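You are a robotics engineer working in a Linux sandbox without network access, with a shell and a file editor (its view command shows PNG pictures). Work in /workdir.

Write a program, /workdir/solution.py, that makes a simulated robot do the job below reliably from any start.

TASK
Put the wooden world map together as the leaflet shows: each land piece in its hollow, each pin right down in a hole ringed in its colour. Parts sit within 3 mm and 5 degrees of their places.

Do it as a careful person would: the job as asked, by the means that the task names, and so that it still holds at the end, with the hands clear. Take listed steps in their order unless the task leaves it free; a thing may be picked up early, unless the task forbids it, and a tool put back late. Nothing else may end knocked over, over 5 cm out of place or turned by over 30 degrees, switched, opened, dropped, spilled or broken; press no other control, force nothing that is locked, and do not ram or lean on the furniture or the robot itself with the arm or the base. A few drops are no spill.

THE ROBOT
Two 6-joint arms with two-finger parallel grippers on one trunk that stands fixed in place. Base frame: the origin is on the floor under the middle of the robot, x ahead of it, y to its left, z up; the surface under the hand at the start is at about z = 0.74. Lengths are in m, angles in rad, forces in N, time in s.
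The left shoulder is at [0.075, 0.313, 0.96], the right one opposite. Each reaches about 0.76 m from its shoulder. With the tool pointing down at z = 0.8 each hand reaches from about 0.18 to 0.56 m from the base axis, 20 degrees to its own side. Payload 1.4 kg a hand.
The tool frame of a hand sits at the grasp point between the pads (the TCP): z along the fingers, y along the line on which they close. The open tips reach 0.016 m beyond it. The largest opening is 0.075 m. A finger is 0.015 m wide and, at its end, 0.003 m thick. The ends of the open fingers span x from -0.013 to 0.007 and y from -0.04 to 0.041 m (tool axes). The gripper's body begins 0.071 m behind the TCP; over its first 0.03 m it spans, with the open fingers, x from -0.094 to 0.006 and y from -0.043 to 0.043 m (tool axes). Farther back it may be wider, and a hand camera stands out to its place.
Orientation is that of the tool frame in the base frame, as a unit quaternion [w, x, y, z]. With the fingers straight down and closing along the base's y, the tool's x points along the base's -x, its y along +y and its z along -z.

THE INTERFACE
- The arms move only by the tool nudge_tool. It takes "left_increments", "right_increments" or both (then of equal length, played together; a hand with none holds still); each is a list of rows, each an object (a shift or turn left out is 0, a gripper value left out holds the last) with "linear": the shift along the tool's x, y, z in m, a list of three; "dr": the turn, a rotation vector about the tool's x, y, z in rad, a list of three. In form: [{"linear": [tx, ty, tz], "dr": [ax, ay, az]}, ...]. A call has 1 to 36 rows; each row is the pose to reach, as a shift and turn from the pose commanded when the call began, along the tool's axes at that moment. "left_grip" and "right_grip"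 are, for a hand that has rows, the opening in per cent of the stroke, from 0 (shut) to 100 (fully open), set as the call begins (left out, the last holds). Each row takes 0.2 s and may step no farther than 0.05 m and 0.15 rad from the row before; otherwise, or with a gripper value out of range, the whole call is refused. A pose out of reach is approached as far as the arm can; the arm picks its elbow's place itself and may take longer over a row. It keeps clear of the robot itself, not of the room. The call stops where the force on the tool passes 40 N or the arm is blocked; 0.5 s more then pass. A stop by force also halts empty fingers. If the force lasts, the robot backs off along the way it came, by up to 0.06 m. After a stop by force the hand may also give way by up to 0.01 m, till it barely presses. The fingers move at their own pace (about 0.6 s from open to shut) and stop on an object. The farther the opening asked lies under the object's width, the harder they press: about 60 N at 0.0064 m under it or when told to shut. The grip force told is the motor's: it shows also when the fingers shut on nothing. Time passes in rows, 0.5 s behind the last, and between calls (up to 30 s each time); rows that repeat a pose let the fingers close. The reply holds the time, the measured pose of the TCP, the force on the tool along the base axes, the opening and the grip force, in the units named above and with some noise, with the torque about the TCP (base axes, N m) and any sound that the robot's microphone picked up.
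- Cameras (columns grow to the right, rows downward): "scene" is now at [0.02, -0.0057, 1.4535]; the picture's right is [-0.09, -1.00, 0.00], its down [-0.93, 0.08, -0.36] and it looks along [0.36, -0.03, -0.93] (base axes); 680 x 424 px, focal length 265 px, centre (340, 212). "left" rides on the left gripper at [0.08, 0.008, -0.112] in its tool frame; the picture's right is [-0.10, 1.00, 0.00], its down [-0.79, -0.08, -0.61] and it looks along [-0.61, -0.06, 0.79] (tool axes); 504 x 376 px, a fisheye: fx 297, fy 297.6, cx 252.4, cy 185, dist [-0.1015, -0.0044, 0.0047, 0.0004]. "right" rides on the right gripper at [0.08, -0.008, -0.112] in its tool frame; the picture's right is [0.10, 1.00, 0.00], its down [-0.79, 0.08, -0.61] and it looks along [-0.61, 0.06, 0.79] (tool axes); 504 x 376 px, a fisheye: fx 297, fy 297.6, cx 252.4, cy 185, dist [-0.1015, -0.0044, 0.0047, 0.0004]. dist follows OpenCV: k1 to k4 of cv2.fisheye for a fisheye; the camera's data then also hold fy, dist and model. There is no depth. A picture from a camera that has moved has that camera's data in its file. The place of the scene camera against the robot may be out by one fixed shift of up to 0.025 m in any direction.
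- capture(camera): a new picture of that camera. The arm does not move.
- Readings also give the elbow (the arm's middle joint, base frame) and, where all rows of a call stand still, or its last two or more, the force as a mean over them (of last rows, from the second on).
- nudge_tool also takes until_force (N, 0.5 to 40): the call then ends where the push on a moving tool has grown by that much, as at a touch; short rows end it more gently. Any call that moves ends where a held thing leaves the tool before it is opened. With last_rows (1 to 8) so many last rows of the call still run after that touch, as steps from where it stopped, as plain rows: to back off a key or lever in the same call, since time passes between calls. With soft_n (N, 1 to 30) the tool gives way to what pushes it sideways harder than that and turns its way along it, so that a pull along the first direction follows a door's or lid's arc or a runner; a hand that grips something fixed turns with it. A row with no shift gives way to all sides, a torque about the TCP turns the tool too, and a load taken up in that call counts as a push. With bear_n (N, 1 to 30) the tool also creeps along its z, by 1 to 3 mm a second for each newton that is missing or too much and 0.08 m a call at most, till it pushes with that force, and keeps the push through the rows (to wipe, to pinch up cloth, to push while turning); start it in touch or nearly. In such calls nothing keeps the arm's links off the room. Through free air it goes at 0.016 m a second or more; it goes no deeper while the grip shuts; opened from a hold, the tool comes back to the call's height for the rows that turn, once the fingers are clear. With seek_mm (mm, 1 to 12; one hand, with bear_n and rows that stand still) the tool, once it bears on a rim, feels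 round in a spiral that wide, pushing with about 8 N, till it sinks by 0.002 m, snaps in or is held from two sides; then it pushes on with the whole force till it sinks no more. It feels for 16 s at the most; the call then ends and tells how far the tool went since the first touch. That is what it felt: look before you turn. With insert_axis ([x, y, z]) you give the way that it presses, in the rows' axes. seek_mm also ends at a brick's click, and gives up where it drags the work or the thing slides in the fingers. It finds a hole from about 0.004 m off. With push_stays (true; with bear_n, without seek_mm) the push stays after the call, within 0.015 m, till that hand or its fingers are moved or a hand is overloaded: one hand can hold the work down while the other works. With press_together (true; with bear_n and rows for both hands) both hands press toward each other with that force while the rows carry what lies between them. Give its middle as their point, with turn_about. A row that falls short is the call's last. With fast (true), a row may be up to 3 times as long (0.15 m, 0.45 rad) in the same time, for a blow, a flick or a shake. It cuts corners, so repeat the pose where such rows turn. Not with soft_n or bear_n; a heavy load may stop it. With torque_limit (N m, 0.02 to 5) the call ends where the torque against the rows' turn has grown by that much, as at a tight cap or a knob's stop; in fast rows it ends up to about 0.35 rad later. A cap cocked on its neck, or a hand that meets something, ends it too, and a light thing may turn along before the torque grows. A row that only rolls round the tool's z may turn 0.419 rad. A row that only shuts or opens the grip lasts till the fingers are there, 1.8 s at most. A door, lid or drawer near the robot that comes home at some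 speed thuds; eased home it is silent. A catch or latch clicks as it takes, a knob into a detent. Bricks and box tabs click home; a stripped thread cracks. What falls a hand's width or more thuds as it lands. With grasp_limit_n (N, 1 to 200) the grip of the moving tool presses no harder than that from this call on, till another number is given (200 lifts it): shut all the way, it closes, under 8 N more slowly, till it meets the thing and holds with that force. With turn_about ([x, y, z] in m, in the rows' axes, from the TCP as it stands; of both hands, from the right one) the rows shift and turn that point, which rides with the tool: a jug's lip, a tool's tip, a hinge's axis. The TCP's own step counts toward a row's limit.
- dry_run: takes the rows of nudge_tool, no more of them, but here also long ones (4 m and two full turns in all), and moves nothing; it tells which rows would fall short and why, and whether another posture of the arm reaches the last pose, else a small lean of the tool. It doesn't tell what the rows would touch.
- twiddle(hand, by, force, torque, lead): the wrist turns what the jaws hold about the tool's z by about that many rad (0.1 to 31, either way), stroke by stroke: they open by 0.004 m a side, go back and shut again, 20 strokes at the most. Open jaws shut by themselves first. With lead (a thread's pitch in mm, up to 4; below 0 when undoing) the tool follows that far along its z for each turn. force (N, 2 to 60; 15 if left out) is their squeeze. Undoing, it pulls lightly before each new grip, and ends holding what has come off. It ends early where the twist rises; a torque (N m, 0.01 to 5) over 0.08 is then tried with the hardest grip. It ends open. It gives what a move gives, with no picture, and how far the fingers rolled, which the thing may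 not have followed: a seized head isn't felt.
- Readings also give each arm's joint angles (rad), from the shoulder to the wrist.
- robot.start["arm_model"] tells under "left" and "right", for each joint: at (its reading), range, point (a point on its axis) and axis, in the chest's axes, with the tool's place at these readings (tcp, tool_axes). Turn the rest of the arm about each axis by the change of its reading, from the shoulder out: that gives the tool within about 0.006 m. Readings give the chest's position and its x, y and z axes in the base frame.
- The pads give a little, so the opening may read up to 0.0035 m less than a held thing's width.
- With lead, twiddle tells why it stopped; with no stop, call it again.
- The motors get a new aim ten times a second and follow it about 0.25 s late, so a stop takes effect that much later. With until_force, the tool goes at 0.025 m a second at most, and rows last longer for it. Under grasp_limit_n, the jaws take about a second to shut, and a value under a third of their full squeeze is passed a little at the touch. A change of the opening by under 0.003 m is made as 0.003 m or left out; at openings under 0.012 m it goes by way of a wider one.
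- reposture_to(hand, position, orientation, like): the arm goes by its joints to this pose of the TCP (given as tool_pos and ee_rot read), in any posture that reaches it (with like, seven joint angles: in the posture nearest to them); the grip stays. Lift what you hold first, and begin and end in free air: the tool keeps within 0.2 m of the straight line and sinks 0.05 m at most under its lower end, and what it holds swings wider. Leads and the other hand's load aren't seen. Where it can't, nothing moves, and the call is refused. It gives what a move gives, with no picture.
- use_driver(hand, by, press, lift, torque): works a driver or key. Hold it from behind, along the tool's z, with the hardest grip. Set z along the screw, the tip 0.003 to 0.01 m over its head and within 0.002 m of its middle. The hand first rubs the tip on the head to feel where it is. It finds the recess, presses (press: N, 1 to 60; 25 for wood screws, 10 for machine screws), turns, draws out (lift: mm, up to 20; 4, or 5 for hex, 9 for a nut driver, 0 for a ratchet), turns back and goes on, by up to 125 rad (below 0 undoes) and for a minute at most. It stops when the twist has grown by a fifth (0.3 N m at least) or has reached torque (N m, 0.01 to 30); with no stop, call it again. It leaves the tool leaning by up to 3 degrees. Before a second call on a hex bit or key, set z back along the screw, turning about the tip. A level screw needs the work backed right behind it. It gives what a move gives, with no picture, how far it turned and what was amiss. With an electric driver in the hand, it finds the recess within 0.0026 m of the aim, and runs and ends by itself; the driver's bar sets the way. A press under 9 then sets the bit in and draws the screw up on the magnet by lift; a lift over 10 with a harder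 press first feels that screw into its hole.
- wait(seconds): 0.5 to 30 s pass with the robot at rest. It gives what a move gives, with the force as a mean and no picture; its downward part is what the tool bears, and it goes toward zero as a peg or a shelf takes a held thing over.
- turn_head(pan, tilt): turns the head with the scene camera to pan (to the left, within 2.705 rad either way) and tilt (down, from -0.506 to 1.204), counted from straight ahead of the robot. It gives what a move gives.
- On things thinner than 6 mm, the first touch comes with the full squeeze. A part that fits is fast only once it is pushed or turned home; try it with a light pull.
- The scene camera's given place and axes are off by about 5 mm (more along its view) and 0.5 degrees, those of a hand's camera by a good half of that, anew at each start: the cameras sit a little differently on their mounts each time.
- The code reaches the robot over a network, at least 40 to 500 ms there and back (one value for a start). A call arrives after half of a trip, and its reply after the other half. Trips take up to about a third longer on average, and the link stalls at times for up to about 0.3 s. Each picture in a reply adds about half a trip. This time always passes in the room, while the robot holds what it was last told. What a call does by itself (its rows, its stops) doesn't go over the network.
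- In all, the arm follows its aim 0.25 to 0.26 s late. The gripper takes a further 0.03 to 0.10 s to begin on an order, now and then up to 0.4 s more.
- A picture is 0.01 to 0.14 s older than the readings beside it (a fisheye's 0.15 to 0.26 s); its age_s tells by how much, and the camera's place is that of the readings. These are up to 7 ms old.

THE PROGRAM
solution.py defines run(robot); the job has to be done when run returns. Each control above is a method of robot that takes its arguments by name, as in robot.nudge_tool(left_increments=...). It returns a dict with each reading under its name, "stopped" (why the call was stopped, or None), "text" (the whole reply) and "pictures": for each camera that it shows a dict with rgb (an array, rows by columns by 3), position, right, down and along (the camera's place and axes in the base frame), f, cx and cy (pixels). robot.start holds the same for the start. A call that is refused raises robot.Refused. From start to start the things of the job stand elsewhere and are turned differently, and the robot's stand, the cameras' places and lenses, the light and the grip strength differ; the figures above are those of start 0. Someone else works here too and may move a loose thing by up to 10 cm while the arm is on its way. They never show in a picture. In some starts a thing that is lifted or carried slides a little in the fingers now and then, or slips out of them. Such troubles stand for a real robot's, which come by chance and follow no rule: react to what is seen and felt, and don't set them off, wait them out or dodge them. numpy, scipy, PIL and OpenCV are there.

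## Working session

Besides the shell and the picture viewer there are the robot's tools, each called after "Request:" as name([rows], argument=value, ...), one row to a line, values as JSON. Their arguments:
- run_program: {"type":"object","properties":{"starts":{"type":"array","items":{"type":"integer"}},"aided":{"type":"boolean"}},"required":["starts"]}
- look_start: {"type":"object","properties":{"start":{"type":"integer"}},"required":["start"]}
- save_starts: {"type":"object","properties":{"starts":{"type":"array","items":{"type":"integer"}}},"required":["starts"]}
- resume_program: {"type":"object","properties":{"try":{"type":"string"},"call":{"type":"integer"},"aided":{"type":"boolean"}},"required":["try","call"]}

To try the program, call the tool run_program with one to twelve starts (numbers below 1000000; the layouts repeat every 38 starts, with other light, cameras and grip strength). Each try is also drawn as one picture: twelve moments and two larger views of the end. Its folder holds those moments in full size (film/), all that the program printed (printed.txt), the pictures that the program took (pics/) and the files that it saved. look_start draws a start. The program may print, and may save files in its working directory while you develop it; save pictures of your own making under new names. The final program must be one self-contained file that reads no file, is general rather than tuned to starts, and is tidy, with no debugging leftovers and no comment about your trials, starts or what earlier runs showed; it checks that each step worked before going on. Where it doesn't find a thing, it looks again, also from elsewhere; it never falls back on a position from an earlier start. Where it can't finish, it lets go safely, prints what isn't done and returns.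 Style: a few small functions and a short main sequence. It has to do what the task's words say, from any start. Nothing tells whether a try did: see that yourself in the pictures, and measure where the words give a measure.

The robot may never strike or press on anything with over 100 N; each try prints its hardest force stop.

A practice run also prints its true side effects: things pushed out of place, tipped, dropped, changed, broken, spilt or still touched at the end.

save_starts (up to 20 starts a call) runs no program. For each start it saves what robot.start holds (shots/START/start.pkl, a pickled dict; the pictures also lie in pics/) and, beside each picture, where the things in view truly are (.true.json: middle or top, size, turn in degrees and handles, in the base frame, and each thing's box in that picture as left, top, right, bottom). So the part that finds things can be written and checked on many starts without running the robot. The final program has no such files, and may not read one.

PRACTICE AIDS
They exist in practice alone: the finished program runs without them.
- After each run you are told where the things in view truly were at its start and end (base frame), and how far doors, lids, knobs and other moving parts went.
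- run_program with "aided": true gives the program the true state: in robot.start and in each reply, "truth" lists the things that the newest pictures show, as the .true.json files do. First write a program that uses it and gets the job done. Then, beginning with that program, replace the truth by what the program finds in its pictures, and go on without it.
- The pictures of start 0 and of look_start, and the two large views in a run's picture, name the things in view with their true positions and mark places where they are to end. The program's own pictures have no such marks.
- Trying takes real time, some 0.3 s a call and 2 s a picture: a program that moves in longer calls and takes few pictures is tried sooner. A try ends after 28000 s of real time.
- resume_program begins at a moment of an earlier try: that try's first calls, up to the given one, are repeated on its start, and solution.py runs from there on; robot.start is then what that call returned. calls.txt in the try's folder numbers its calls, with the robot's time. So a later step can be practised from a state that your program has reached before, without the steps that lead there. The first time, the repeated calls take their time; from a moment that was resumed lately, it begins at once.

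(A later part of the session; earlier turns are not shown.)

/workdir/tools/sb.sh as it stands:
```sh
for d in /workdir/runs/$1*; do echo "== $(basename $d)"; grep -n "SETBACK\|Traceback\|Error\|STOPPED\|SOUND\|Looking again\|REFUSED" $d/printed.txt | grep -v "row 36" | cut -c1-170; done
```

```bash
cd /workdir; bash tools/sb.sh 023; for s in 26 7 22; do echo == $s; grep "CHECK" runs/023_start$s/printed.txt | sed -e 's/^ *\[\([0-9]*\) \(p[0-9]*\) t[0-9]*\]/\1/' -e 's/T\[[^]]*\]//' -e 's/CHECK//' | tr -s ' ' | paste - - | cut -c1-200; done
```

```text
== 023_start22
326:   [321] STOPPED stopped in row 9 (left hand): the held thing left the tool; the commanded pose is now the measured one
327:   [321 p116 t729] SETBACK the left arm stopped: stopped in row 9 (left hand): the held thing left the tool; the commanded pose is now the measured one
506:   [403] STOPPED stopped in row 11 (left hand): the force on the tool passed its limit at 40 N (the readings are from after the stop); the commanded pose is now the m
507:   [403 p140 t931] SETBACK the left arm stopped: stopped in row 11 (left hand): the force on the tool passed its limit at 40 N (the readings are from after the stop);
== 023_start26
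67:   [93] STOPPED stopped in row 4 (left hand): the held thing left the tool; the commanded pose is now the measured one
68:   [93 p38 t211] SETBACK the left arm stopped: stopped in row 4 (left hand): the held thing left the tool; the commanded pose is now the measured one
80:   [107] STOPPED stopped in row 13 (left hand): the held thing left the tool; the commanded pose is now the measured one
81:   [107 p43 t235] SETBACK the left arm stopped: stopped in row 13 (left hand): the held thing left the tool; the commanded pose is now the measured one
479:   [502 p152 t1042] SETBACK the blue pin is no longer where it was
== 023_start7
== 023_start9
416:   [400 p126 t964] SETBACK no way to take the yellow pin to its place
435:   [404 p127 t970] SETBACK no way to take the yellow pin to its place
453:   [408 p128 t977] SETBACK no way to take the yellow pin to its place
471:   [412 p129 t984] SETBACK no way to take the yellow pin to its place
490:   [416 p130 t990] SETBACK no way to take the yellow pin to its place
509:   [420 p131 t997] SETBACK no way to take the yellow pin to its place
== 26
82 Greenland [-0.48 -0.75 0.22] app 0.6 top -0.0 ang 47 [0.754, 0.768] t0	139 South America [-0.21 -0.62 -0.36] app 0.7 top 0.2 ang 2 [0.754, 0.768] t0
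166 North America [ 0.04 -0.28 -0.23] app 0.4 top -0.1 ang 46 [0.754, 0.786] t0	195 Australia [0.56 0.17 2.71] app 1.1 top 1.1 ang 2 [0.754, 0.768] t0
221 Europe [-1.44 -0.03 0.67] app 0.8 top 0.1 ang 46 [0.754, 0.768] t0	245 Africa [ 0.34 0.18 -0.67] app 0.5 top 0.5 ang 2 [0.754, 0.786] t0
269 Asia [-0.14 0.71 -0.39] app 0.8 top -0.0 ang 38 [0.754, 0.786] t0	306 blue pin [0.42 0.06 0.07] app 0.4 top 0.0 ang 2 [0.756, 0.786] t1
343 green pin [ 0. -0.1 -0.36] app 0.3 top -0.2 ang 38 [0.756, 0.786] t0	382 yellow pin [-0.03 0.24 -0.41] app 0.4 top -0.2 ang 38 [0.756, 0.786] t0
423 yellow pin [-0.09 0.65 -2.68] app 1.2 top -0.9 ang 2 [0.756, 0.786] t0	460 red pin [ 0.02 -0.02 -0.75] app 0.6 top -0.5 ang 47 [0.756, 0.786] t0
497 green pin [-0.26 0.29 -1.72] app 1.2 top -1.0 ang 38 [0.756, 0.786] t1	558 blue pin [-0.04 -0.32 -0.24] app 0.4 top -0.2 ang 48 [0.746, 0.776] t0
596 blue pin [-0.17 0.21 -0.59] app 0.5 top -0.4 ang 47 [0.756, 0.786] t0	635 red pin [ 0.1 -0.11 -0.93] app 0.7 top -0.6 ang 46 [0.756, 0.786] t0
639 Greenland [-0.47 -0.82 0.45] app 0.6 top 0.2 ang 47 [0.754, 0.768] t0	641 South America [-0.34 -0.59 -0.81] app 0.7 top -0.0 ang 2 [0.754, 0.768] t0
641 green pin [-0.75 0.63 -5.59] app 2.3 top -2.0 ang 2 [0.756, 0.786] t1	643 North America [ 0.09 0.17 -0.62] app 0.4 top -0.2 ang 46 [0.754, 0.786] t0
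643 blue pin [-0.17 0.27 -0.45] app 0.5 top -0.3 ang 44 [0.756, 0.786] t0	643 red pin [ 0.06 -0.07 -0.89] app 0.7 top -0.6 ang 48 [0.756, 0.786] t0
645 Australia [0.45 0.62 0.49] app 0.8 top 0.4 ang 3 [0.754, 0.768] t0	645 blue pin [ 0.62 0.2 -1.51] app 0.9 top -0.5 ang 2 [0.756, 0.786] t0
647 Europe [-0.89 -0.76 -0.16] app 1.0 top -0.3 ang 47 [0.754, 0.768] t0	647 red pin [ 0.01 0.02 -0.48] app 0.4 top -0.3 ang 49 [0.756, 0.786] t0
649 Africa [-0.76 -0.53 -1.08] app 1.0 top 0.2 ang 2 [0.754, 0.786] t0	649 yellow pin [-0.08 0.43 -3.64] app 1.5 top -1.4 ang 10 [0.756, 0.786] t0
651 Asia [-0.11 0.21 -0.4 ] app 0.4 top 0.0 ang 38 [0.754, 0.786] t0	651 green pin [ 0. -0.03 -0.28] app 0.2 top -0.2 ang 38 [0.756, 0.786] t0
651 yellow pin [ 0. -0.01 -0.39] app 0.3 top -0.2 ang 37 [0.756, 0.786] t0	
== 7
77 Greenland [-0.67 -1.03 0.16] app 0.8 top -0.2 ang 48 [0.754, 0.768] t0	103 South America [-1.45 0.61 0.23] app 1.1 top -0.2 ang 48 [0.754, 0.768] t0
125 North America [-0.94 0.28 0.39] app 0.5 top 0.2 ang 49 [0.754, 0.786] t0	156 Australia [0.69 0.16 1.82] app 0.9 top 0.8 ang 1 [0.754, 0.768] t0
181 Europe [-1.16 -1.34 0.51] app 1.1 top -0.0 ang 48 [0.754, 0.768] t0	206 Africa [-1.11 -0.86 0.31] app 0.8 top 0.1 ang 48 [0.754, 0.786] t0
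228 Asia [ 0.82 0.49 -0.78] app 0.5 top -0.1 ang 48 [0.754, 0.786] t0	264 blue pin [0.03 0.03 3.55] app 1.2 top 1.2 ang 1 [0.756, 0.786] t0
273 blue pin [ 0.16 -0.04 3.07] app 1.1 top 1.1 ang 1 [0.756, 0.786] t1	283 blue pin [0.06 0.11 3.23] app 1.1 top 1.1 ang 1 [0.756, 0.786] t1
292 blue pin [ 0.1 -0.03 3.36] app 1.2 top 1.2 ang 1 [0.756, 0.786] t1	301 blue pin [0.06 0.09 3.08] app 1.1 top 1.1 ang 1 [0.756, 0.786] t1
311 blue pin [0.16 0.08 3.14] app 1.1 top 1.1 ang 1 [0.756, 0.786] t1	321 blue pin [0.16 0.15 3.17] app 1.1 top 1.1 ang 1 [0.756, 0.786] t1
331 blue pin [ 0.18 -0.04 3.22] app 1.1 top 1.1 ang 1 [0.756, 0.786] t1	367 green pin [ 0.02 -0.04 -0.36] app 0.3 top -0.2 ang 48 [0.756, 0.786] t0
403 yellow pin [ 0.04 -0.07 -0.12] app 0.1 top -0.1 ang 48 [0.756, 0.786] t0	448 yellow pin [-0.04 -0.22 -0.07] app 0.2 top -0.0 ang 48 [0.746, 0.776] t0
481 yellow pin [-0.35 0.42 0.04] app 0.5 top 0.0 ang 48 [0.756, 0.786] t0	516 red pin [-0.02 0.05 -0.8 ] app 0.6 top -0.6 ang 48 [0.756, 0.786] t0
551 green pin [-0.03 -0.04 -1.13] app 0.9 top -0.8 ang 47 [0.756, 0.786] t0	584 blue pin [ 0.14 0.19 -1.17] app 0.9 top -0.8 ang 48 [0.756, 0.786] t1
615 red pin [ 0.05 0.07 -0.78] app 0.6 top -0.5 ang 48 [0.756, 0.786] t0	621 Greenland [-1.29 -0.79 0.86] app 0.7 top 0.2 ang 48 [0.754, 0.768] t0
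626 South America [-1.39 0.61 0.79] app 0.9 top 0.3 ang 48 [0.754, 0.768] t0	626 green pin [-0.02 -0.03 -1.04] app 0.8 top -0.8 ang 52 [0.756, 0.786] t0
628 North America [-1.33 0.34 0.59] app 0.8 top 0.3 ang 47 [0.754, 0.786] t0	628 blue pin [ 0.08 0.1 -1.06] app 0.9 top -0.8 ang 52 [0.756, 0.786] t1
628 red pin [ 0.06 0.07 -0.56] app 0.5 top -0.4 ang 49 [0.756, 0.786] t0	631 Australia [ 0.36 0.33 -0.76] app 0.6 top 0.2 ang 2 [0.754, 0.768] t0
631 blue pin [ 0.32 0.41 -1.19] app 0.7 top -0.4 ang 2 [0.756, 0.786] t1	633 Europe [-1.61 0.36 0.25] app 1.3 top -0.0 ang 48 [0.754, 0.768] t0
633 red pin [-0.02 0.05 -0.73] app 0.6 top -0.5 ang 49 [0.756, 0.786] t0	635 Africa [-1.63 -0.1 0.46] app 1.2 top 0.2 ang 47 [0.754, 0.786] t0
635 yellow pin [-0.11 0.15 0.02] app 0.2 top 0.0 ang 45 [0.756, 0.786] t0	637 Asia [-0.06 1.01 -0.35] app 1.0 top 0.1 ang 47 [0.754, 0.786] t0
637 green pin [ 0.06 -0.14 -0.25] app 0.2 top -0.2 ang 48 [0.756, 0.786] t0	637 yellow pin [ 0.03 -0.01 0.52] app 0.4 top 0.4 ang 51 [0.756, 0.786] t0
== 22
91 Greenland [ 0.41 0.21 -0.78] app 0.7 top -0.3 ang 48 [0.754, 0.768] t0	114 South America [-0.17 -0.14 1.35] app 0.6 top 0.7 ang 9 [0.754, 0.768] t0
138 North America [-0.54 -0.2 0.04] app 0.5 top 0.1 ang 48 [0.754, 0.786] t0	167 Australia [-0.16 0.26 3.03] app 1.1 top 1.2 ang 2 [0.754, 0.768] t0
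192 Europe [-1.42 -1.66 0.47] app 1.4 top -0.2 ang 48 [0.754, 0.768] t0	218 Africa [-0.82 -1.02 0.43] app 0.9 top 0.3 ang 39 [0.754, 0.786] t0
242 Asia [ 0.54 -0.18 -0.54] app 0.5 top 0.0 ang 47 [0.754, 0.786] t0	277 blue pin [0.37 0.08 0.68] app 0.4 top 0.2 ang 2 [0.756, 0.786] t1
311 green pin [ 0.07 -0.14 -0.34] app 0.3 top -0.2 ang 39 [0.756, 0.786] t0	368 yellow pin [ 0.04 -0.04 0.25] app 0.2 top 0.2 ang 47 [0.756, 0.786] t0
429 yellow pin [-0.01 0.13 0.18] app 0.2 top 0.1 ang 47 [0.746, 0.776] t0	464 yellow pin [-0.06 0.06 -0.32] app 0.2 top -0.2 ang 38 [0.756, 0.787] t3
499 red pin [-0.06 0.09 -0.86] app 0.7 top -0.6 ang 47 [0.756, 0.786] t0	537 green pin [ 0.07 0.06 -1.1 ] app 0.8 top -0.7 ang 39 [0.756, 0.786] t0
568 blue pin [ 0.06 0.08 -0.97] app 0.8 top -0.7 ang 47 [0.756, 0.786] t0	599 red pin [ 0.05 0.07 -0.68] app 0.5 top -0.5 ang 47 [0.756, 0.786] t0
603 Greenland [-0.15 -0.63 -0.15] app 0.6 top 0.2 ang 48 [0.754, 0.768] t0	605 South America [-0.89 -0.43 -0.33] app 1.0 top 0.2 ang 10 [0.754, 0.768] t0
605 green pin [-0.14 0.12 -4.89] app 2.1 top -1.9 ang 13 [0.756, 0.786] t0	607 North America [-1.44 -0.8 0.43] app 1.5 top 0.4 ang 47 [0.754, 0.786] t0
607 blue pin [ 0.16 0.16 -0.75] app 0.7 top -0.6 ang 52 [0.756, 0.786] t0	607 red pin [ 0.11 0.15 -0.47] app 0.4 top -0.3 ang 49 [0.756, 0.786] t0
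610 Australia [-0.44 0.67 0.14] app 0.8 top 0.5 ang 4 [0.754, 0.768] t0	610 blue pin [ 0.22 0.72 -3.81] app 1.6 top -1.4 ang 4 [0.756, 0.786] t1
612 Europe [-0.81 0.17 -0.75] app 1.1 top -0.6 ang 47 [0.754, 0.768] t0	612 red pin [-0.08 0.14 -0.53] app 0.4 top -0.4 ang 48 [0.756, 0.786] t0
614 Africa [-1.23 -1.15 0.55] app 1.1 top 0.1 ang 38 [0.754, 0.786] t0	614 yellow pin [-0.14 0.12 -0.55] app 0.4 top -0.3 ang 35 [0.756, 0.786] t2
616 Asia [ 0.06 -0.26 -0.31] app 0.4 top 0.3 ang 47 [0.754, 0.786] t0	616 green pin [ 0.07 -0.13 -0.07] app 0.2 top -0.0 ang 47 [0.756, 0.786] t0
616 yellow pin [ 0.14 -0.15 0.16] app 0.2 top 0.1 ang 50 [0.756, 0.786] t0	
```

```bash
cd /workdir && sed -n 52,82p runs/023_start26/printed.txt | grep -v candid| cut -c1-170; echo; sed -n 310,560p runs/023_start22/printed.txt | grep -v "candid\|refresh" | cut -c1-170
```

```text
   [82 p34 t191]   refresh board 0.99 [ 0.22  0.22 -0.04  0.11  0.96 -0.33] 
   [82 p34 t191]   refresh Greenland 0.99 [ 0.77 -0.47  0.2   5.11  1.29  3.68] 
   [82 p34 t191] CHECK Greenland [-0.48 -0.75  0.22] app 0.6 top -0.0 ang 47 T[0.395, -0.108] [0.754, 0.768] t0
   [82 p34 t191]   refresh board 0.99 [-0.01 -0.01  0.01  0.37 -0.06 -0.28] 
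   [82 p34 t191]   refresh Greenland 1.00 [ 0.11 -0.25  0.39 -0.56 -0.13  0.23] 
   [82 p34 t191] BRING South America hollow cpu 17
   [85 p35 t202] plan South America left to spot on the table [0.34 0.36] cost 2.81 hold 251 lean 0.41 leeway 0.0
   [87 p36 t205]   refresh South America 1.00 [ 0.5   0.33 -1.04  3.86 -1.79  0.97] 
   [88 p36 t207] at [-0.47 -1.84 -0.23  4.16 -5.63 -0.05] [ 0.1 -0.2  0. ]
   [89 p37 t207]   refresh South America 1.00 [ 0.26  0.3  -0.2   2.24 -2.82  1.  ] 
   [90 p37 t208] at [-0.7  -0.46  0.22  0.89 -6.95  0.81] [-1.  -0.3  0.8]
   [91 p37 t210] width 50.4 49.1
   [92 p38 t210]   refresh South America 0.99 [ -0.1   -0.38   0.15   5.57  -2.87 -26.55] 
   [93] STOPPED stopped in row 4 (left hand): the held thing left the tool; the commanded pose is now the measured one
   [93 p38 t211] SETBACK the left arm stopped: stopped in row 4 (left hand): the held thing left the tool; the commanded pose is now the measured one
   [96 p39 t217] plan South America left to spot on the table [0.34 0.36] cost 3.41 hold 251 lean 0.40 leeway 0.0
   [98 p40 t221]   refresh South America 1.00 [ 0.85 -0.2  -0.43  3.39 -4.44 -3.44] 
   [99 p40 t223] at [-0.2  -1.16 -1.06  0.78 -3.8  -3.6 ] [0.3 0.6 1. ]
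   [100 p41 t223]   refresh South America 1.00 [ 0.22 -0.61 -0.88  0.84 -1.49  0.78] 
   [101 p41 t224] at [ 0.51 -0.88 -1.24  2.8  -0.73 -2.07] [-0.5  0.5 -0.7]
   [102 p41 t226] width 50.4 48.8
   [103 p42 t226]   refresh South America 1.00 [ -1.53   1.09   0.26   5.06  -1.96 -40.62] 
   [106 p43 t231]   refresh South America 0.41 [ -1.3    0.22  -5.43  -9.14  -3.02 -52.09] UNSEEN
   [106 p43 t231]   refresh South America 0.69 [  -2.91    6.21   -6.3   358.59   43.41 -148.88] 
   [107] STOPPED stopped in row 13 (left hand): the held thing left the tool; the commanded pose is now the measured one
   [107 p43 t235] SETBACK the left arm stopped: stopped in row 13 (left hand): the held thing left the tool; the commanded pose is now the measured one

   [311 p113 t706] CHECK green pin [ 0.07 -0.14 -0.34] app 0.3 top -0.2 ang 39 T[0.333, -0.164] [0.756, 0.786] t0
   [311 p113 t706] BRING yellow pin hole in Asia cpu 28
   [311 p113 t706] plan yellow pin left to hole in Asia [ 0.33 -0.12] cost 0.23 hold 0 lean 0.01 leeway 0.0
   [315 p114 t721] at [-0.25 -0.49 -3.23 -0.2  -8.9   1.66] [ 0.9 -0.6  0.4]
   [318 p115 t724] at [-0.16 -0.33  0.56  0.25 -2.96  1.92] [1.3 0.7 0. ]
   [319 p115 t726] width 12.0 10.6
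   [321] STOPPED stopped in row 9 (left hand): the held thing left the tool; the commanded pose is now the measured one
   [321 p116 t729] SETBACK the left arm stopped: stopped in row 9 (left hand): the held thing left the tool; the commanded pose is now the measured one
   [324 p117 t734] pins [None, 'blue', None, 'green', 'red', 'red', None, None]
   [326 p118 t739] pins [None, 'blue', None, 'green', 'red', 'red', None, None]
   [328 p119 t746] pins [None, 'blue', None, 'green', 'red', 'red', None, None]
   [332 p120 t755] survey [('board', [0.316, -0.04]), ('leafl', [0.545, -0.013]), ('pin h', [0.47, 0.288]), ('Green', [0.401, 0.018]), ('South', [0.268, 0.037]), ('North'
   [334 p121 t763] pins [None, 'blue', None, 'green', 'red', 'red', None, 'yellow']
   [334 p121 t763] plan yellow pin left to hole in Asia [ 0.33 -0.12] cost 0.51 hold 1 lean 0.15 leeway 0.0
   [337 p122 t769] at [-1.24 -0.16 -2.5  -0.33 -2.1   0.02] [-3.9  1.5  0.9]
   [340 p123 t772] at [-0.6   0.2  -0.54  1.82 -0.31 -0.1 ] [-1.   0.3 -0.5]
   [341 p123 t774] width 12.0 10.6
   [347 p126 t785] INSERT yellow pin [ 0.69  0.8  18.39] [ 8.56 -0.79 -2.85] [ 0.  -0.8  0.6] T[0.33, -0.124] [0.774, 0.804] t0
   [349 p127 t789] INSERT yellow pin [0.13 0.23 5.98] [ 9.39 -0.57 -3.23] [0.7 0.6 4.4] T[0.329, -0.125] [0.762, 0.792] t0
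   [350 p127 t794] PUSHED [  1.75 175.4   78.46  -5.9    3.94  -1.69] [-0.8, -0.6, 27.8]
   [352 p128 t796] INSERT yellow pin [-0.17  0.18 -1.23] [17.43  0.22 -3.47] [ 1.4 -0.6  2.5] T[0.329, -0.124] [0.756, 0.786] t0
   [355 p128 t802] plan yellow pin right to hole in Asia [ 0.33 -0.12] cost 0.31 hold 0 lean 0.15 leeway 0.0
   [364 p129 t833] PUSHED [  0.8  105.2   70.5  -50.63   0.09   2.55] [0.1, -0.4, 27.4]
   [368 p130 t841] CHECK yellow pin [ 0.04 -0.04  0.25] app 0.2 top 0.2 ang 47 T[0.329, -0.124] [0.756, 0.786] t0
   [368 p130 t841] BRING yellow pin hole in Africa cpu 33
   [371 p131 t853] pins [None, 'blue', None, 'green', 'red', 'red', None, None]
   [371 p131 t853]   streaks [ 0.8  14.88]
   [371 p131 t853] plan yellow pin left to spot on the table [0.39 0.3 ] cost 5.49 hold 22 lean 0.26 leeway 0.0
   [375 p132 t865] felt 5.5
   [378 p133 t870] at [ 1.51  0.21 -1.07 -3.99  2.11  1.57] [-2.   0.4  1.8]
   [380 p133 t872] at [ 0.05 -1.13  0.41  3.2   1.63 -0.16] [-1.3  0.5  0.5]
   [381 p133 t874] width 12.0 10.6
   [390 p135 t895]   streaks [3.12 5.32]
   [392 p136 t899]   streaks [2.87 1.35]
   [394 p137 t906]   streaks [4.1  1.88]
   [398 p138 t915] survey [('board', [0.317, -0.04]), ('leafl', [0.548, -0.013]), ('pin h', [0.474, 0.288]), ('Green', [0.403, 0.017]), ('South', [0.27, 0.037]), ('North'
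   [400 p139 t923] pins [None, 'blue', None, 'green', 'red', 'red', None, None]
   [400 p139 t923]   streaks [1.21 9.44]
   [400 p139 t923] plan yellow pin left to hole in pin holder [0.47 0.35] cost 3.27 hold 18 lean 0.70 leeway 0.0
   [403] STOPPED stopped in row 11 (left hand): the force on the tool passed its limit at 40 N (the readings are from after the stop); the commanded pose is now the measu
   [403 p140 t931] SETBACK the left arm stopped: stopped in row 11 (left hand): the force on the tool passed its limit at 40 N (the readings are from after the stop); the
   [407 p141 t940]   streaks [8.85 2.85]
   [407 p141 t940] plan yellow pin left to hole in pin holder [0.47 0.35] cost 4.31 hold 18 lean 0.70 leeway 0.0
   [411 p142 t950] felt 2.1
   [414 p143 t955] at [ 0.4   0.12 -0.5   2.31 -5.46  0.21] [ 0.6 -0.2  0.1]
   [416 p143 t958] at [ 1.01  0.12 -0.43  2.3  -1.15  0.25] [-0.7  0.9  0.7]
   [417 p143 t960] width 12.0 10.3
   [422 p145 t971] INSERT yellow pin [-1.25  1.92 19.24] [5.32 4.07 2.85] [-0.6 -1.1  1.1] T[0.463, 0.348] [0.765, 0.795] t0
   [424 p146 t975] INSERT yellow pin [-0.04  1.21  1.24] [ 7.47  3.4  11.57] [-0.9  0.3  5.1] T[0.465, 0.348] [0.746, 0.776] t0
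   [429 p147 t987] CHECK yellow pin [-0.01  0.13  0.18] app 0.2 top 0.1 ang 47 T[0.465, 0.348] [0.746, 0.776] t0
   [429 p147 t987] plan yellow pin left to hole in Africa [ 0.27 -0.06] cost 0.71 hold 0 lean 0.01 leeway 0.0
   [432 p148 t993] at [ 0.47 -0.66 -1.9   1.85 -1.31  4.37] [-0.2 -0.2  0.2]
   [435 p149 t996] at [ 0.47 -0.24 -0.42  1.31  4.57  2.48] [-0.2 -0.6 -0.1]
   [436 p149 t998] width 12.0 10.6
   [442 p152 t1010] INSERT yellow pin [ 0.1  -1.9  17.71] [ 4.03  5.64 -2.11] [ 0.3 -0.8  1.1] T[0.267, -0.063] [0.774, 0.804] t0
```

```bash
cd /workdir && wc -l src/* && cat src/e_plan.py
```

```text
  349 src/a_models.py
  167 src/b_vision.py
   87 src/c_find.py
  150 src/d_arm.py
  205 src/e_plan.py
  279 src/f_work.py
  296 src/g_job.py
 1533 total

# ---------------------------------------------------------------- planning

MAP_CELL, MAP_CORNER, MAP_SHAPE = 0.002, np.array([-0.4, -1.1]), (750, 1100)
HOVER, SIDE_LOOK = 0.055, 0.45
LEANS = (0.0, 0.15, 0.3, 0.45, 0.6, 0.75, 0.87, -0.2, -0.4)


def hand_cloud(opening):
    """Points on the hand in the tool frame, each with the gap that it should keep."""
    plate = along(np.array([[0.007, -0.071], [0.007, TIP], [-PAD_HALF, TIP - 0.001], [-0.088, -0.071]]), 0.007, 0, False)[0]
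    plate = np.vstack([plate, [[0.007, TIP], [-PAD_HALF, TIP - 0.001]]])
    thickness = np.interp(-plate[:, 1], [-TIP, 0.011, 0.06], [0.003, 0.0075, 0.028])
    parts = [np.column_stack([plate[:, 0], side * (opening / 2 + out * thickness), plate[:, 1]])
             for side in (1, -1) for out in (0, 1)]
    parts.append(np.mgrid[-0.09:0.011:0.025, -0.06:0.061:0.03, -0.1:-0.07:0.028].reshape(3, -1).T)
    parts.append(np.mgrid[0.068:0.1:0.015, -0.022:0.023:0.022, -0.13:-0.097:0.016].reshape(3, -1).T)
    parts += [at_height(0.04 * circle(8)[0] - [0.044, 0], z) for z in (-0.13, -0.18, -0.24)]
    points = np.vstack(parts)
    return points, 0.035 * np.maximum(norm(points[:, ::2] - [0, TIP]) - 0.01, 0)


def height_map(things):
    heights = np.full(MAP_SHAPE, TABLE, np.float32)
    for thing in things:
        points = apply(thing.pose, thing.cloud)
        np.maximum.at(heights, map_cells(points), points[:, 2])
    base_plate = map_cells(BASE_PLATE[::2])
    heights[slice(*base_plate[0]), slice(*base_plate[1])] = 0.9
    for side in (1, -1):
        cv2.circle(heights, [int(cell) for cell in map_cells(ARM_FOOT * [1, side, 1])[::-1]], int(0.078 / MAP_CELL), 1.02, -1)
    return cv2.dilate(heights, np.ones((3, 3)))


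def map_cells(points):
    cells = np.clip(((points[..., :2] - MAP_CORNER) / MAP_CELL + 0.5).astype(int), 0, np.array(MAP_SHAPE) - 1)
    return cells[..., 0], cells[..., 1]


def clearance(heights, tools, cloud):
    points = apply(tools, cloud[0])
    return (points[..., 2] - cloud[1] - heights[map_cells(points)]).min(-1)


def slant(tools):
    return np.arccos(np.clip(-tools[..., 2, 2], -1, 1))


def posture_cost(arm, tools, spare=0.04):
    """Small for easy postures, infinite for those that leave a joint less than the given angle to spare."""
    joints = arm.joints_for(tools)
    room = np.minimum(joints - JOINT_LOW, JOINT_HIGH - joints)
    cost = slant(tools) + abs(joints) @ [0, 0, 0, 0, 0.2, 0.1] + 2 * np.maximum(0.25 - room, 0).sum(-1)
    return np.where(room.min(-1) > spare, cost, np.inf)


def hold_from_above(point, lean, bite):
    """The tool's pose with its pads centred on a point of a part's top and reaching down past it by the bite."""
    attitude = pointing_down(0, lean)
    pad = filled(np.array([[PAD_HALF, TIP], [-PAD_HALF, TIP], [-0.025, -0.004], [PAD_HALF, -0.004]]), 0.001)
    pad = apply(attitude, np.insert(pad, 1, 0, axis=1))
    top = pad[:, 2].min() + bite
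    return shift(*(point - [*pad[pad[:, 2] < top, :2].mean(0), top])) @ attitude


def pinches(outline):
    """For each direction, where the outline has two facing sides to take it by: place, direction, width and cost."""
    border, middle = along(outline, 0.0005, 0)[0], filled(outline).mean(0)
    for direction in np.radians(np.arange(0, 360, 6)):
        axes = turn('z', direction)[:2, :2]
        x, y = ((border - middle) @ axes).T
        found = []
        for offset in np.arange(-0.016, 0.0161, 0.002):
            strips = [y[abs(x - offset - s) < 0.003] for s in (-0.0055, 0, 0.0055)]
            if all(len(strip) for strip in strips):
                high, low = np.array([[strip.max(), strip.min()] for strip in strips]).T
                slopes = np.array([high[2] - high[0], low[2] - low[0]]) / 0.011
                cost = abs(slopes).max() + 0.5 * abs(slopes[0] - slopes[1]) + 15 * abs(offset)
                cost += 50 * (np.ptp(high) + np.ptp(low))
                found.append((cost, high.max() - low.min(), offset, (high.max() + low.min()) / 2))
        cost, width, *place = min([entry for entry in found if entry[1] < 0.062], default=(np.inf, 0))
        if cost < 1.4:
            yield middle + axes @ place, direction, width, cost


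def ways_to_hold_pin():
    """From above, from the side at various angles to its axis, and end to end while it lies."""
    top, lying = np.array([0, 0, HEAD_LENGTH]), shift(z=(HEAD_LENGTH - SHAFT_LENGTH) / 2) @ turn('y', np.pi / 2)
    yield from ((hold_from_above(top, lean, 0.011), 2 * HEAD_RADIUS, 0.0) for lean in LEANS if lean < 0.7)
    for angle in np.radians(np.outer((1, -1), (40, 45, 50, 60, 75, 90, 105, 120, 130))).ravel():
        bite = (0.0046 - PAD_HALF * abs(np.cos(angle))) / abs(np.sin(angle))
        yield shift(z=0.0085) @ pointing_down(0, angle) @ shift(z=bite - TIP), 2 * HEAD_RADIUS, 0.2
    for way, aside, lean in itertools.product((1, -1), (0, -0.003, -0.005, 0.003), LEANS):
        hold = turn('z', way * np.pi / 2) @ hold_from_above(np.array([aside, 0, HEAD_RADIUS]), lean, 0.0106)
        yield lying @ hold, HEAD_LENGTH + SHAFT_LENGTH, 2 + 100 * abs(aside)


def ways_to_hold_piece(piece):
    """By its knob if it has one, else by two of its sides."""
    if piece.knob is None:
        top, bite, pinched = piece.thick, 0.007, pinches(piece.outline)
    else:
        top, bite = piece.thick + KNOB_HEIGHT, 0.013
        pinched = [(piece.knob, direction, 2 * KNOB_RADIUS, 0.0) for direction in np.radians(np.arange(0, 360, 10))]
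    holds = [hold_from_above(np.array([0, 0, top]), lean, bite) for lean in LEANS]
    for (place, direction, width, cost), hold in itertools.product(pinched, holds):
        yield shift(*place) @ turn('z', direction) @ hold, width, cost


def ways_to_press():
    """With a corner of the shut fingertips on the middle of a pin's head."""
    return [(hold_from_above(np.array([0, 0, HEAD_LENGTH]), lean, 0.0006), 0.0, 0.0) for lean in LEANS if lean > 0]


def columns(holds):
    """The tool's poses in the part's frame, the widths between the pads, and what speaks against each."""
    return [np.array(column) for column in zip(*holds)]


def alike_poses(part, pose):
    """The poses that are as good as the given one: a pin may be turned about its axis."""
    if not isinstance(part, Pin):
        return pose[None]
    if pose[2, 2] > 0.7:
        return pose @ turn('z', np.radians(np.arange(0, 360, 10)))
    return pose @ turn('z', np.arctan2(pose[2, 1], pose[2, 0]) + np.array([0, np.pi]))


def open_width(width):
    return np.minimum(width + 0.013, STROKE)


def grasp_costs(arm, heights, part, pose, holds, leeway=0.0):
    """For each hold, the cheapest tool pose at a place that is in reach and clear, and its cost."""
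    tools = alike_poses(part, pose) @ holds[0][:, None]
    costs = np.maximum(*(posture_cost(arm, shift(z=z) @ tools, 0.04 - 14 * leeway) for z in (0, HOVER)))
    openings = np.ceil(open_width(holds[1]) / 0.002) * 0.002
    for opening in np.unique(openings):
        chosen = np.isfinite(costs) & (openings == opening)[:, None]
        gaps = clearance(heights, tools[chosen], hand_cloud(opening))
        costs[chosen] += np.where(gaps > -leeway, 0, np.inf)
    best = np.arange(len(costs)), costs.argmin(1)
    return tools[best], costs[best]


def first_leg(arms, heights, part, holds, goal, stops=list, leeway=0.0):
    """Plans the part's way to its goal, if need be by way of stops where it is put down and taken anew.

    Gives the arm, the tool's pose for the grasp, the width held and the place to go to.
    """
    widths, own = (np.tile(column, len(arms)) for column in holds[1:])

    def costs_at(pose):
        return map(np.concatenate, zip(*(grasp_costs(arm, heights, part, pose, holds, leeway) for arm in arms)))

    (tools, start), (last_tools, end) = costs_at(part.pose), costs_at(goal.pose)
    places, costs, onward = [goal], (end + 15 * np.maximum(slant(last_tools) - 0.65, 0))[None], np.zeros(1)
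    if (start + own + costs).min() > 1.8 and np.isfinite(start).any():
        places += stops()
        costs = np.array([costs[0], *(list(costs_at(place.pose))[1] for place in places[1:])])
        onward = np.append(0, np.full(len(costs) - 1, np.inf))
        for _ in range(4):
            onward[1:] = 1.2 + (costs[1:] + own + (costs + onward[:, None]).min(0)).min(1)
    total = start + own + costs + onward[:, None]
    if np.isfinite(total).any():
        stop, k = np.unravel_index(total.argmin(), total.shape)
        note('plan', part.name, arms[k * len(arms) // len(own)].name, 'to', places[stop].name, places[stop].pose[:2, 3], 'cost %.2f' % total.min(), 'hold', k % len(holds[0]), 'lean %.2f' % slant(tools[k]), 'leeway', leeway)
        return arms[k * len(arms) // len(own)], tools[k], widths[k], places[stop]
    if leeway:
        raise Setback('no way to take the %s to its place' % part.name)
    return first_leg(arms, heights, part, holds, goal, stops, 0.002)


def free_path(arm, heights, goal, cloud, margin):
    """Joint poses that lead to the goal, raised and drawn in only as far as obstacles ask for it."""
    ends = np.array([arm.tool_at(arm.aim), goal])
    inward = arm.base[:2, 3] - ends[:, :2, 3]
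    inward /= norm(inward)[:, None]
    wanted = min(margin, *clearance(heights, ends, cloud)) - 0.002
    best = -np.inf, None
    for rise, draw in sorted(itertools.product((0, 0.015, 0.03, 0.06, 0.1, 0.16), (0, 0.05, 0.1, 0.16, -0.06)),
                             key=lambda way: way[0] + 1.5 * abs(way[1])):
        lift = np.maximum(ends[:, 2, 3].min() + rise - ends[:, 2, 3], 0)
        corners = np.clip(arm.joints_for(shift(*(draw * inward).T, lift) @ ends), JOINT_LOW, JOINT_HIGH)
        corners = [arm.aim, *corners, arm.joints_for(goal)]
        path = np.vstack([arm.between(a, b, 0.008) for a, b in zip(corners, corners[1:])])
        gap = clearance(heights, arm.tool_at(path), cloud).min()
        if gap > best[0]:
            best = gap, corners[1:]
        if gap > wanted:
            break
    return best[1] if best[0] > min(wanted, 0) else None


def viewpoints(arm, heights, targets, distances, swings, leans, margin, least_lean=0.0):
    """Tool poses from which the hand's camera sees a target just ahead of the fingers, the easiest first."""
    poses = []
    for target, distance, swing, lean in itertools.product(targets, distances, swings, leans):
        attitude = pointing_down(np.arctan2(*(target[1::-1] - arm.base[1::-1, 3])) + swing, lean)
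        poses.append(shift(*target) @ attitude @ shift(*(distance * np.array([0.37, 0, -0.93]) - arm.mount[:3, 3])))
    poses = np.array(poses)
    costs = posture_cost(arm, poses) + 3 * np.maximum(least_lean - slant(poses), 0)
    costs[clearance(heights, poses, hand_cloud(STROKE)) < margin] = np.inf
    return poses[np.argsort(costs)[:np.isfinite(costs).sum()]]
```

```bash
cd /workdir && cat src/g_job.py
```

```text
# ---------------------------------------------------------------- handling the parts

def sight(work, arm, part, tool, spread=None):
    """Looks at a part again; gives the tool's pose for the grasp, moved along. A pin gets lined up by the fingers."""
    before = part.pose
    if not work.refresh(arm.look(), part, spread) or norm(misfit(part, before)[:, :2]).max() > 0.02:
        raise Setback('the %s is no longer where it was' % part.name)
    moved = part.pose @ inv(before) @ tool
    return shift(*(moved - tool)[:3, 3]) @ tool if isinstance(part, Pin) else moved


def descend(arm, tool, within):
    arm.reach(tool, within)
    note('at', to_twist(inv(tool) @ arm.tool) * 1000, force(arm))
    if norm(arm.tool[:3, 3] - tool[:3, 3]) > within + 0.003:
        raise Setback("the fingers of the %s hand don't get down" % arm.name)


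def shut_on(arm, part, width):
    arm.grip(0)
    note('width %.1f %.1f' % (width * 1000, arm.opening * 1000))
    if not (2 * HEAD_RADIUS if isinstance(part, Pin) else width) - 0.005 < arm.opening < width + 0.003:
        arm.grip(open_width(width))
        raise Setback('the fingers missed the %s' % part.name)


def grasp(work, arm, part, tool, width):
    """Shuts the fingers on a part, guided by the hand's camera."""
    tool = sight(work, arm, part, tool)
    descend(arm, shift(z=0.022) @ tool, 0.0045)
    descend(arm, sight(work, arm, part, tool), 0.0013)
    shut_on(arm, part, width)
    work.refresh(arm.look(), part)


def grasp_lying(work, arm, pin, tool, width):
    """Shuts the fingers on a lying pin. They first feel for the ground, whose height tells how far off the pin lies."""
    hold = inv(pin.pose) @ tool
    tool = sight(work, arm, pin, tool)
    arm.go(arm.joints_for(shift(z=(0.025, 0.008, -0.012)) @ tool), 0.01)
    arm.play([arm.joints] * 2)
    felt = shift(z=(arm.tool - tool)[2, 3] + 0.0014)
    note('felt %.1f' % (felt[2, 3] * 1000))
    pin.put(felt @ pin.pose)
    arm.rise(HOVER)
    tool = sight(work, arm, pin, felt @ tool, [0.0001, 0.01, 0.01, 0.15, 0.002, 0.002, 3])
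    descend(arm, shift(z=0.018) @ tool, 0.0045)
    descend(arm, tool, 0.0013)
    shut_on(arm, pin, width)
    pin.put(shift(*(tool - arm.tool)[:3, 3]) @ arm.tool @ inv(hold))


def pose_for(work, arm, part, place):
    """The part's pose in a place, relative to that, which suits the way it is held."""
    holds, heights = (inv(part.offset)[None], np.array([arm.opening])), height_map(work.things(but=arm))
    for leeway in (0, 0.002, 0.004):
        tools, costs = grasp_costs(arm, heights, part, place.pose, holds, leeway)
        if np.isfinite(costs[0]):
            return inv(place.pose) @ tools[0] @ part.offset
    raise Setback("the %s can't be put into the %s as it is held" % (part.name, place.name))


def compare(work, arm, part, place):
    """Measures the held part and its place in one picture; tells whether the place is still there."""
    view = arm.look()
    seen = work.refresh(view, part) or isinstance(part, Pin) or work.refresh(view, part, [0.006] * 3 + [0.2] * 3)
    if arm.opening < 0.005 or not seen:
        raise Setback('the %s has slipped in the fingers' % part.name)
    return work.refresh(view, place)


def hover(work, arm, part, place):
    """Brings the held part over its place; gives the pose that it is to have in there."""
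    for _ in range(3):
        seat = pose_for(work, arm, part, place)
        work.travel(arm, shift(z=place.depth + 0.02) @ place.pose @ seat @ inv(part.offset))
        if compare(work, arm, part, place):
            return seat
        if not (work.confirm if place in work.holes else work.locate)(place.within):
            break
    raise Setback('the %s is not to be seen' % place.name)


def lower(arm, part, target, heights):
    arm.go(arm.joints_for(shift(z=heights) @ target @ inv(part.offset)), 0.004)


def measure(work, arm, part, place, seat):
    """How far the held part is from its seat, along the base's axes."""
    compare(work, arm, part, place)
    note('INSERT', part.name, misfit(part, place.pose @ seat).mean(0) * 1000, to_twist(inv(place.pose @ seat) @ part.pose)[3:] * 1000, force(arm), truth(part))
    return misfit(part, place.pose @ seat).mean(0)


def past_rim(arm, piece, off):
    """Whether a piece that is so far off its seat is in its hollow."""
    ray = (piece.pose - arm.tool @ arm.mount)[:3, 3]
    return norm(apparent(off[None], ray))[0] < 0.002 and off[2] < HOLLOW_DEPTH - 0.0012


def insert(work, arm, part, place, seat):
    """Lowers the held part into its place. After a landing on the rim it is lifted and aimed anew, ever farther aside."""
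    target = place.pose @ seat
    lower(arm, part, target, [place.depth + 0.003])
    off = measure(work, arm, part, place, seat)
    for attempt in range(14):
        aside = 0.14 * place.depth * np.sqrt(max(attempt - 1, 0)) * circle(13)[0][5 * attempt % 13]
        yaw = heading(inv(place.pose @ seat) @ part.pose)
        target = shift(*0.8 * (aside - off[:2])) @ target @ turn('z', -0.8 * yaw)
        lower(arm, part, target, (place.depth + 0.008, place.depth - 0.001, -0.008))
        off = measure(work, arm, part, place, seat)
        if isinstance(part, Slab):
            if past_rim(arm, part, off):
                return
        elif place.colour is None:
            if off[2] < place.depth / 2:
                return
        elif off[2] < place.depth + min(0.0006 * attempt - 0.0024, 0) and norm(off[:2]) < 0.007:
            arm.push(part.pose[:3, 3], off[2], np.array([[0, 0, -PIN_PUSH]]))
            if measure(work, arm, part, place, seat)[2] < max(off[2] - 0.002, place.depth / 2):
                return
    raise Setback("the %s doesn't go into the %s" % (part.name, place.name))


def let_go(arm, part, place=None):
    part.put(part.pose, place)
    arm.play([arm.joints] * 2)
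    arm.grip(open_width(arm.opening))
    arm.rise(HOVER)


def carry(work, part, goal):
    """Takes a part one leg toward its goal."""
    arm, tool, width, place = first_leg(work.arms, height_map(work.things(but=part)), part, part.holds, goal,
                                        lambda: work.stops(part, goal.pose[:3, 3]))
    work.travel(arm, shift(z=HOVER) @ tool, open_width(width))
    (grasp_lying if isinstance(part, Pin) and part.within is None else grasp)(work, arm, part, tool, width)
    part.put(part.pose, arm)
    arm.rise(0.04)
    seat = hover(work, arm, part, place)
    if place.depth:
        insert(work, arm, part, place, seat)
    else:
        lower(arm, part, place.pose @ seat, (0.006, -0.012))
    let_go(arm, part, place if place.depth else None)


def press_home(work, pin):
    """Presses on a pin's head with the shut fingertips, rocking them a little so that it settles upright."""
    heights = height_map(work.things(but=pin))
    arm, tool, *_ = first_leg(work.arms, heights, pin, columns(ways_to_press()), pin.within)
    work.travel(arm, shift(z=0.03) @ tool, 0.0)
    before = pin.pose
    if work.refresh(arm.look(), pin.within):
        arm.reach(shift(*(pin.pose - before)[:3, 3] + [0, 0, 0.004]) @ tool, 0.0013)
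        rocking = 7 * np.array([[0, 0], *circle(5)[0], [1, 0], [0, 0]])
        arm.push(pin.pose[:3, 3] + [0, 0, HEAD_LENGTH], 0.004 + pin.offset[2, 3], at_height(rocking, -PIN_PUSH))
        arm.rise(0.03)


def advance(work, part, goal):
    """Does the next thing that brings a part nearer to its goal, and looks whether it worked."""
    if part.within is not goal:
        carry(work, part, goal)
    if part.within in work.holes:
        part.put(settled(part), goal)
        press_home(work, part)
    if part.within is not None and not work.confirm(part):
        raise Setback("the %s doesn't sit right" % part.name)


def put_aside(work, arm, part):
    """Sets a part down, as it is held, on a free spot of the table in easy reach."""
    spots = work.free_spots(part, np.array([0.4, 0.4 * arm.side]), 0.04)
    down = shift(*spots.T, TABLE - apply(part.pose, part.cloud)[:, 2].min())[:, None]
    tools = (down @ turn('z', [0, 0.8, -0.8, 1.6, -1.6]) @ shift(*-part.pose[:2, 3]) @ arm.tool).reshape(-1, 4, 4)
    tools = tools[np.isfinite(posture_cost(arm, tools))]
    tools = tools[clearance(height_map(work.things(but=arm)), tools, hand_cloud(open_width(arm.opening))) > -0.006]
    if not len(tools):
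        raise Setback('there is no room to put the %s down' % part.name)
    work.travel(arm, shift(z=0.04) @ tools[0])
    arm.go([arm.joints_for(shift(z=-0.01) @ tools[0])], 0.005)
    let_go(arm, part)


def free_hands(work):
    """After a setback: lifts the hands clear, and puts down what they still hold."""
    for arm in list(work.unparked):
        part = work.part_in(arm)
        if part is None:
            arm.grip(arm.opening + 0.006)
        arm.rise(max(TABLE + 0.1 - arm.tool[2, 3], 0))
        if part is not None and arm.opening > 0.005:
            put_aside(work, arm, part)
        elif part is not None:
            part.put(levelled(part.pose, TABLE + part.thick) @ part.under_top)


def bring(work, part, goal):
    """Takes a part to its goal. After a setback it is looked for and taken up anew, maybe with another hold."""
    troubled = False
    for _ in range(8):
        try:
            if troubled or any(work.part_in(arm) for arm in work.arms):
                free_hands(work)
            if work.time_is_up() or not goal.is_in(work.board):
                return
            if (troubled or part.within is None) and not work.locate(part):
                return
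            if not sits_in(part, goal):
                advance(work, part, goal)
            if sits_in(part, goal):
                return
            troubled = False
        except Setback as setback:
            note('SETBACK', setback)
            part.holds[2] += work.chance.uniform(0, 0.7, len(part.holds[2]))
            troubled = True
    if isinstance(part, Pin) and part.within is None:
        part.put(None)


# ---------------------------------------------------------------- the job

def get_bearings(work):
    for pan in (0, 0.3, -0.3):
        try:
            work.survey(pan)
            work.calibrate()
            work.survey()
            work.locate(work.holder)
            for pin in work.pins:
                if pin.pose is None:
                    work.locate(pin)
            return True
        except Setback as setback:
            print('Looking again:', setback)
    return False


def place_pieces(work):
    for piece in work.pieces:
        if piece.within is not piece.hollow:
            bring(work, piece, piece.hollow)
    return all(piece.within is piece.hollow for piece in work.pieces)


def place_pins(work):
    """Fills the holes farthest from the holder first, while no pins stand in the way of the leaning hand."""
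    holes = [hole for hole in work.holes if hole.is_in(work.board)]
    source = work.board if work.holder.pose is None else work.holder
    done = []
    for hole in sorted(holes, key=lambda hole: -norm(hole.pose[:2, 3] - source.pose[:2, 3])):
        pins = [pin for pin in work.pins if pin.colour == hole.colour and pin.within not in done]
        pin = min(pins, key=lambda pin: (pin.within is not hole, pin.within in work.holes, pin.pose is None))
        if work.part_in(hole) in (None, pin) and not sits_in(pin, hole):
            bring(work, pin, hole)
        if not hole.is_in(work.board):
            return
        done.append(hole)


def inspect(work):
    """Looks at every piece and its pins once more; what doesn't sit right counts as loose again."""
    for piece in work.pieces:
        if piece.within is piece.hollow:
            parts = [piece] + [pin for pin in work.pins if pin.is_in(piece)]
            for view in work.views_of(piece.pose[:3, 3], 1, SIDE_LOOK):
                parts = [part for part in parts if not work.check(view, part)]
                work.count_pins(view, piece)
            for part in parts:
                if part.is_in(work.board):
                    work.confirm(part)


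def undone(work):
    loose = [piece.name for piece in work.pieces if piece.within is not piece.hollow]
    return loose + ['the %s pin of %s' % (hole.colour, hole.within.name) for hole in work.holes
                    if not any(sits_in(pin, hole) for pin in work.pins)]


def run(robot):
    work = Workplace(robot)
    for attempt in range(4 if get_bearings(work) else 0):
        with contextlib.suppress(Setback):
            if place_pieces(work) or attempt:
                place_pins(work)
            free_hands(work)
            inspect(work)
            if not undone(work):
                break
    with contextlib.suppress(Setback):
        work.park()
    print('Not done: ' + ', '.join(undone(work)) if undone(work) else 'The map is complete.')
```

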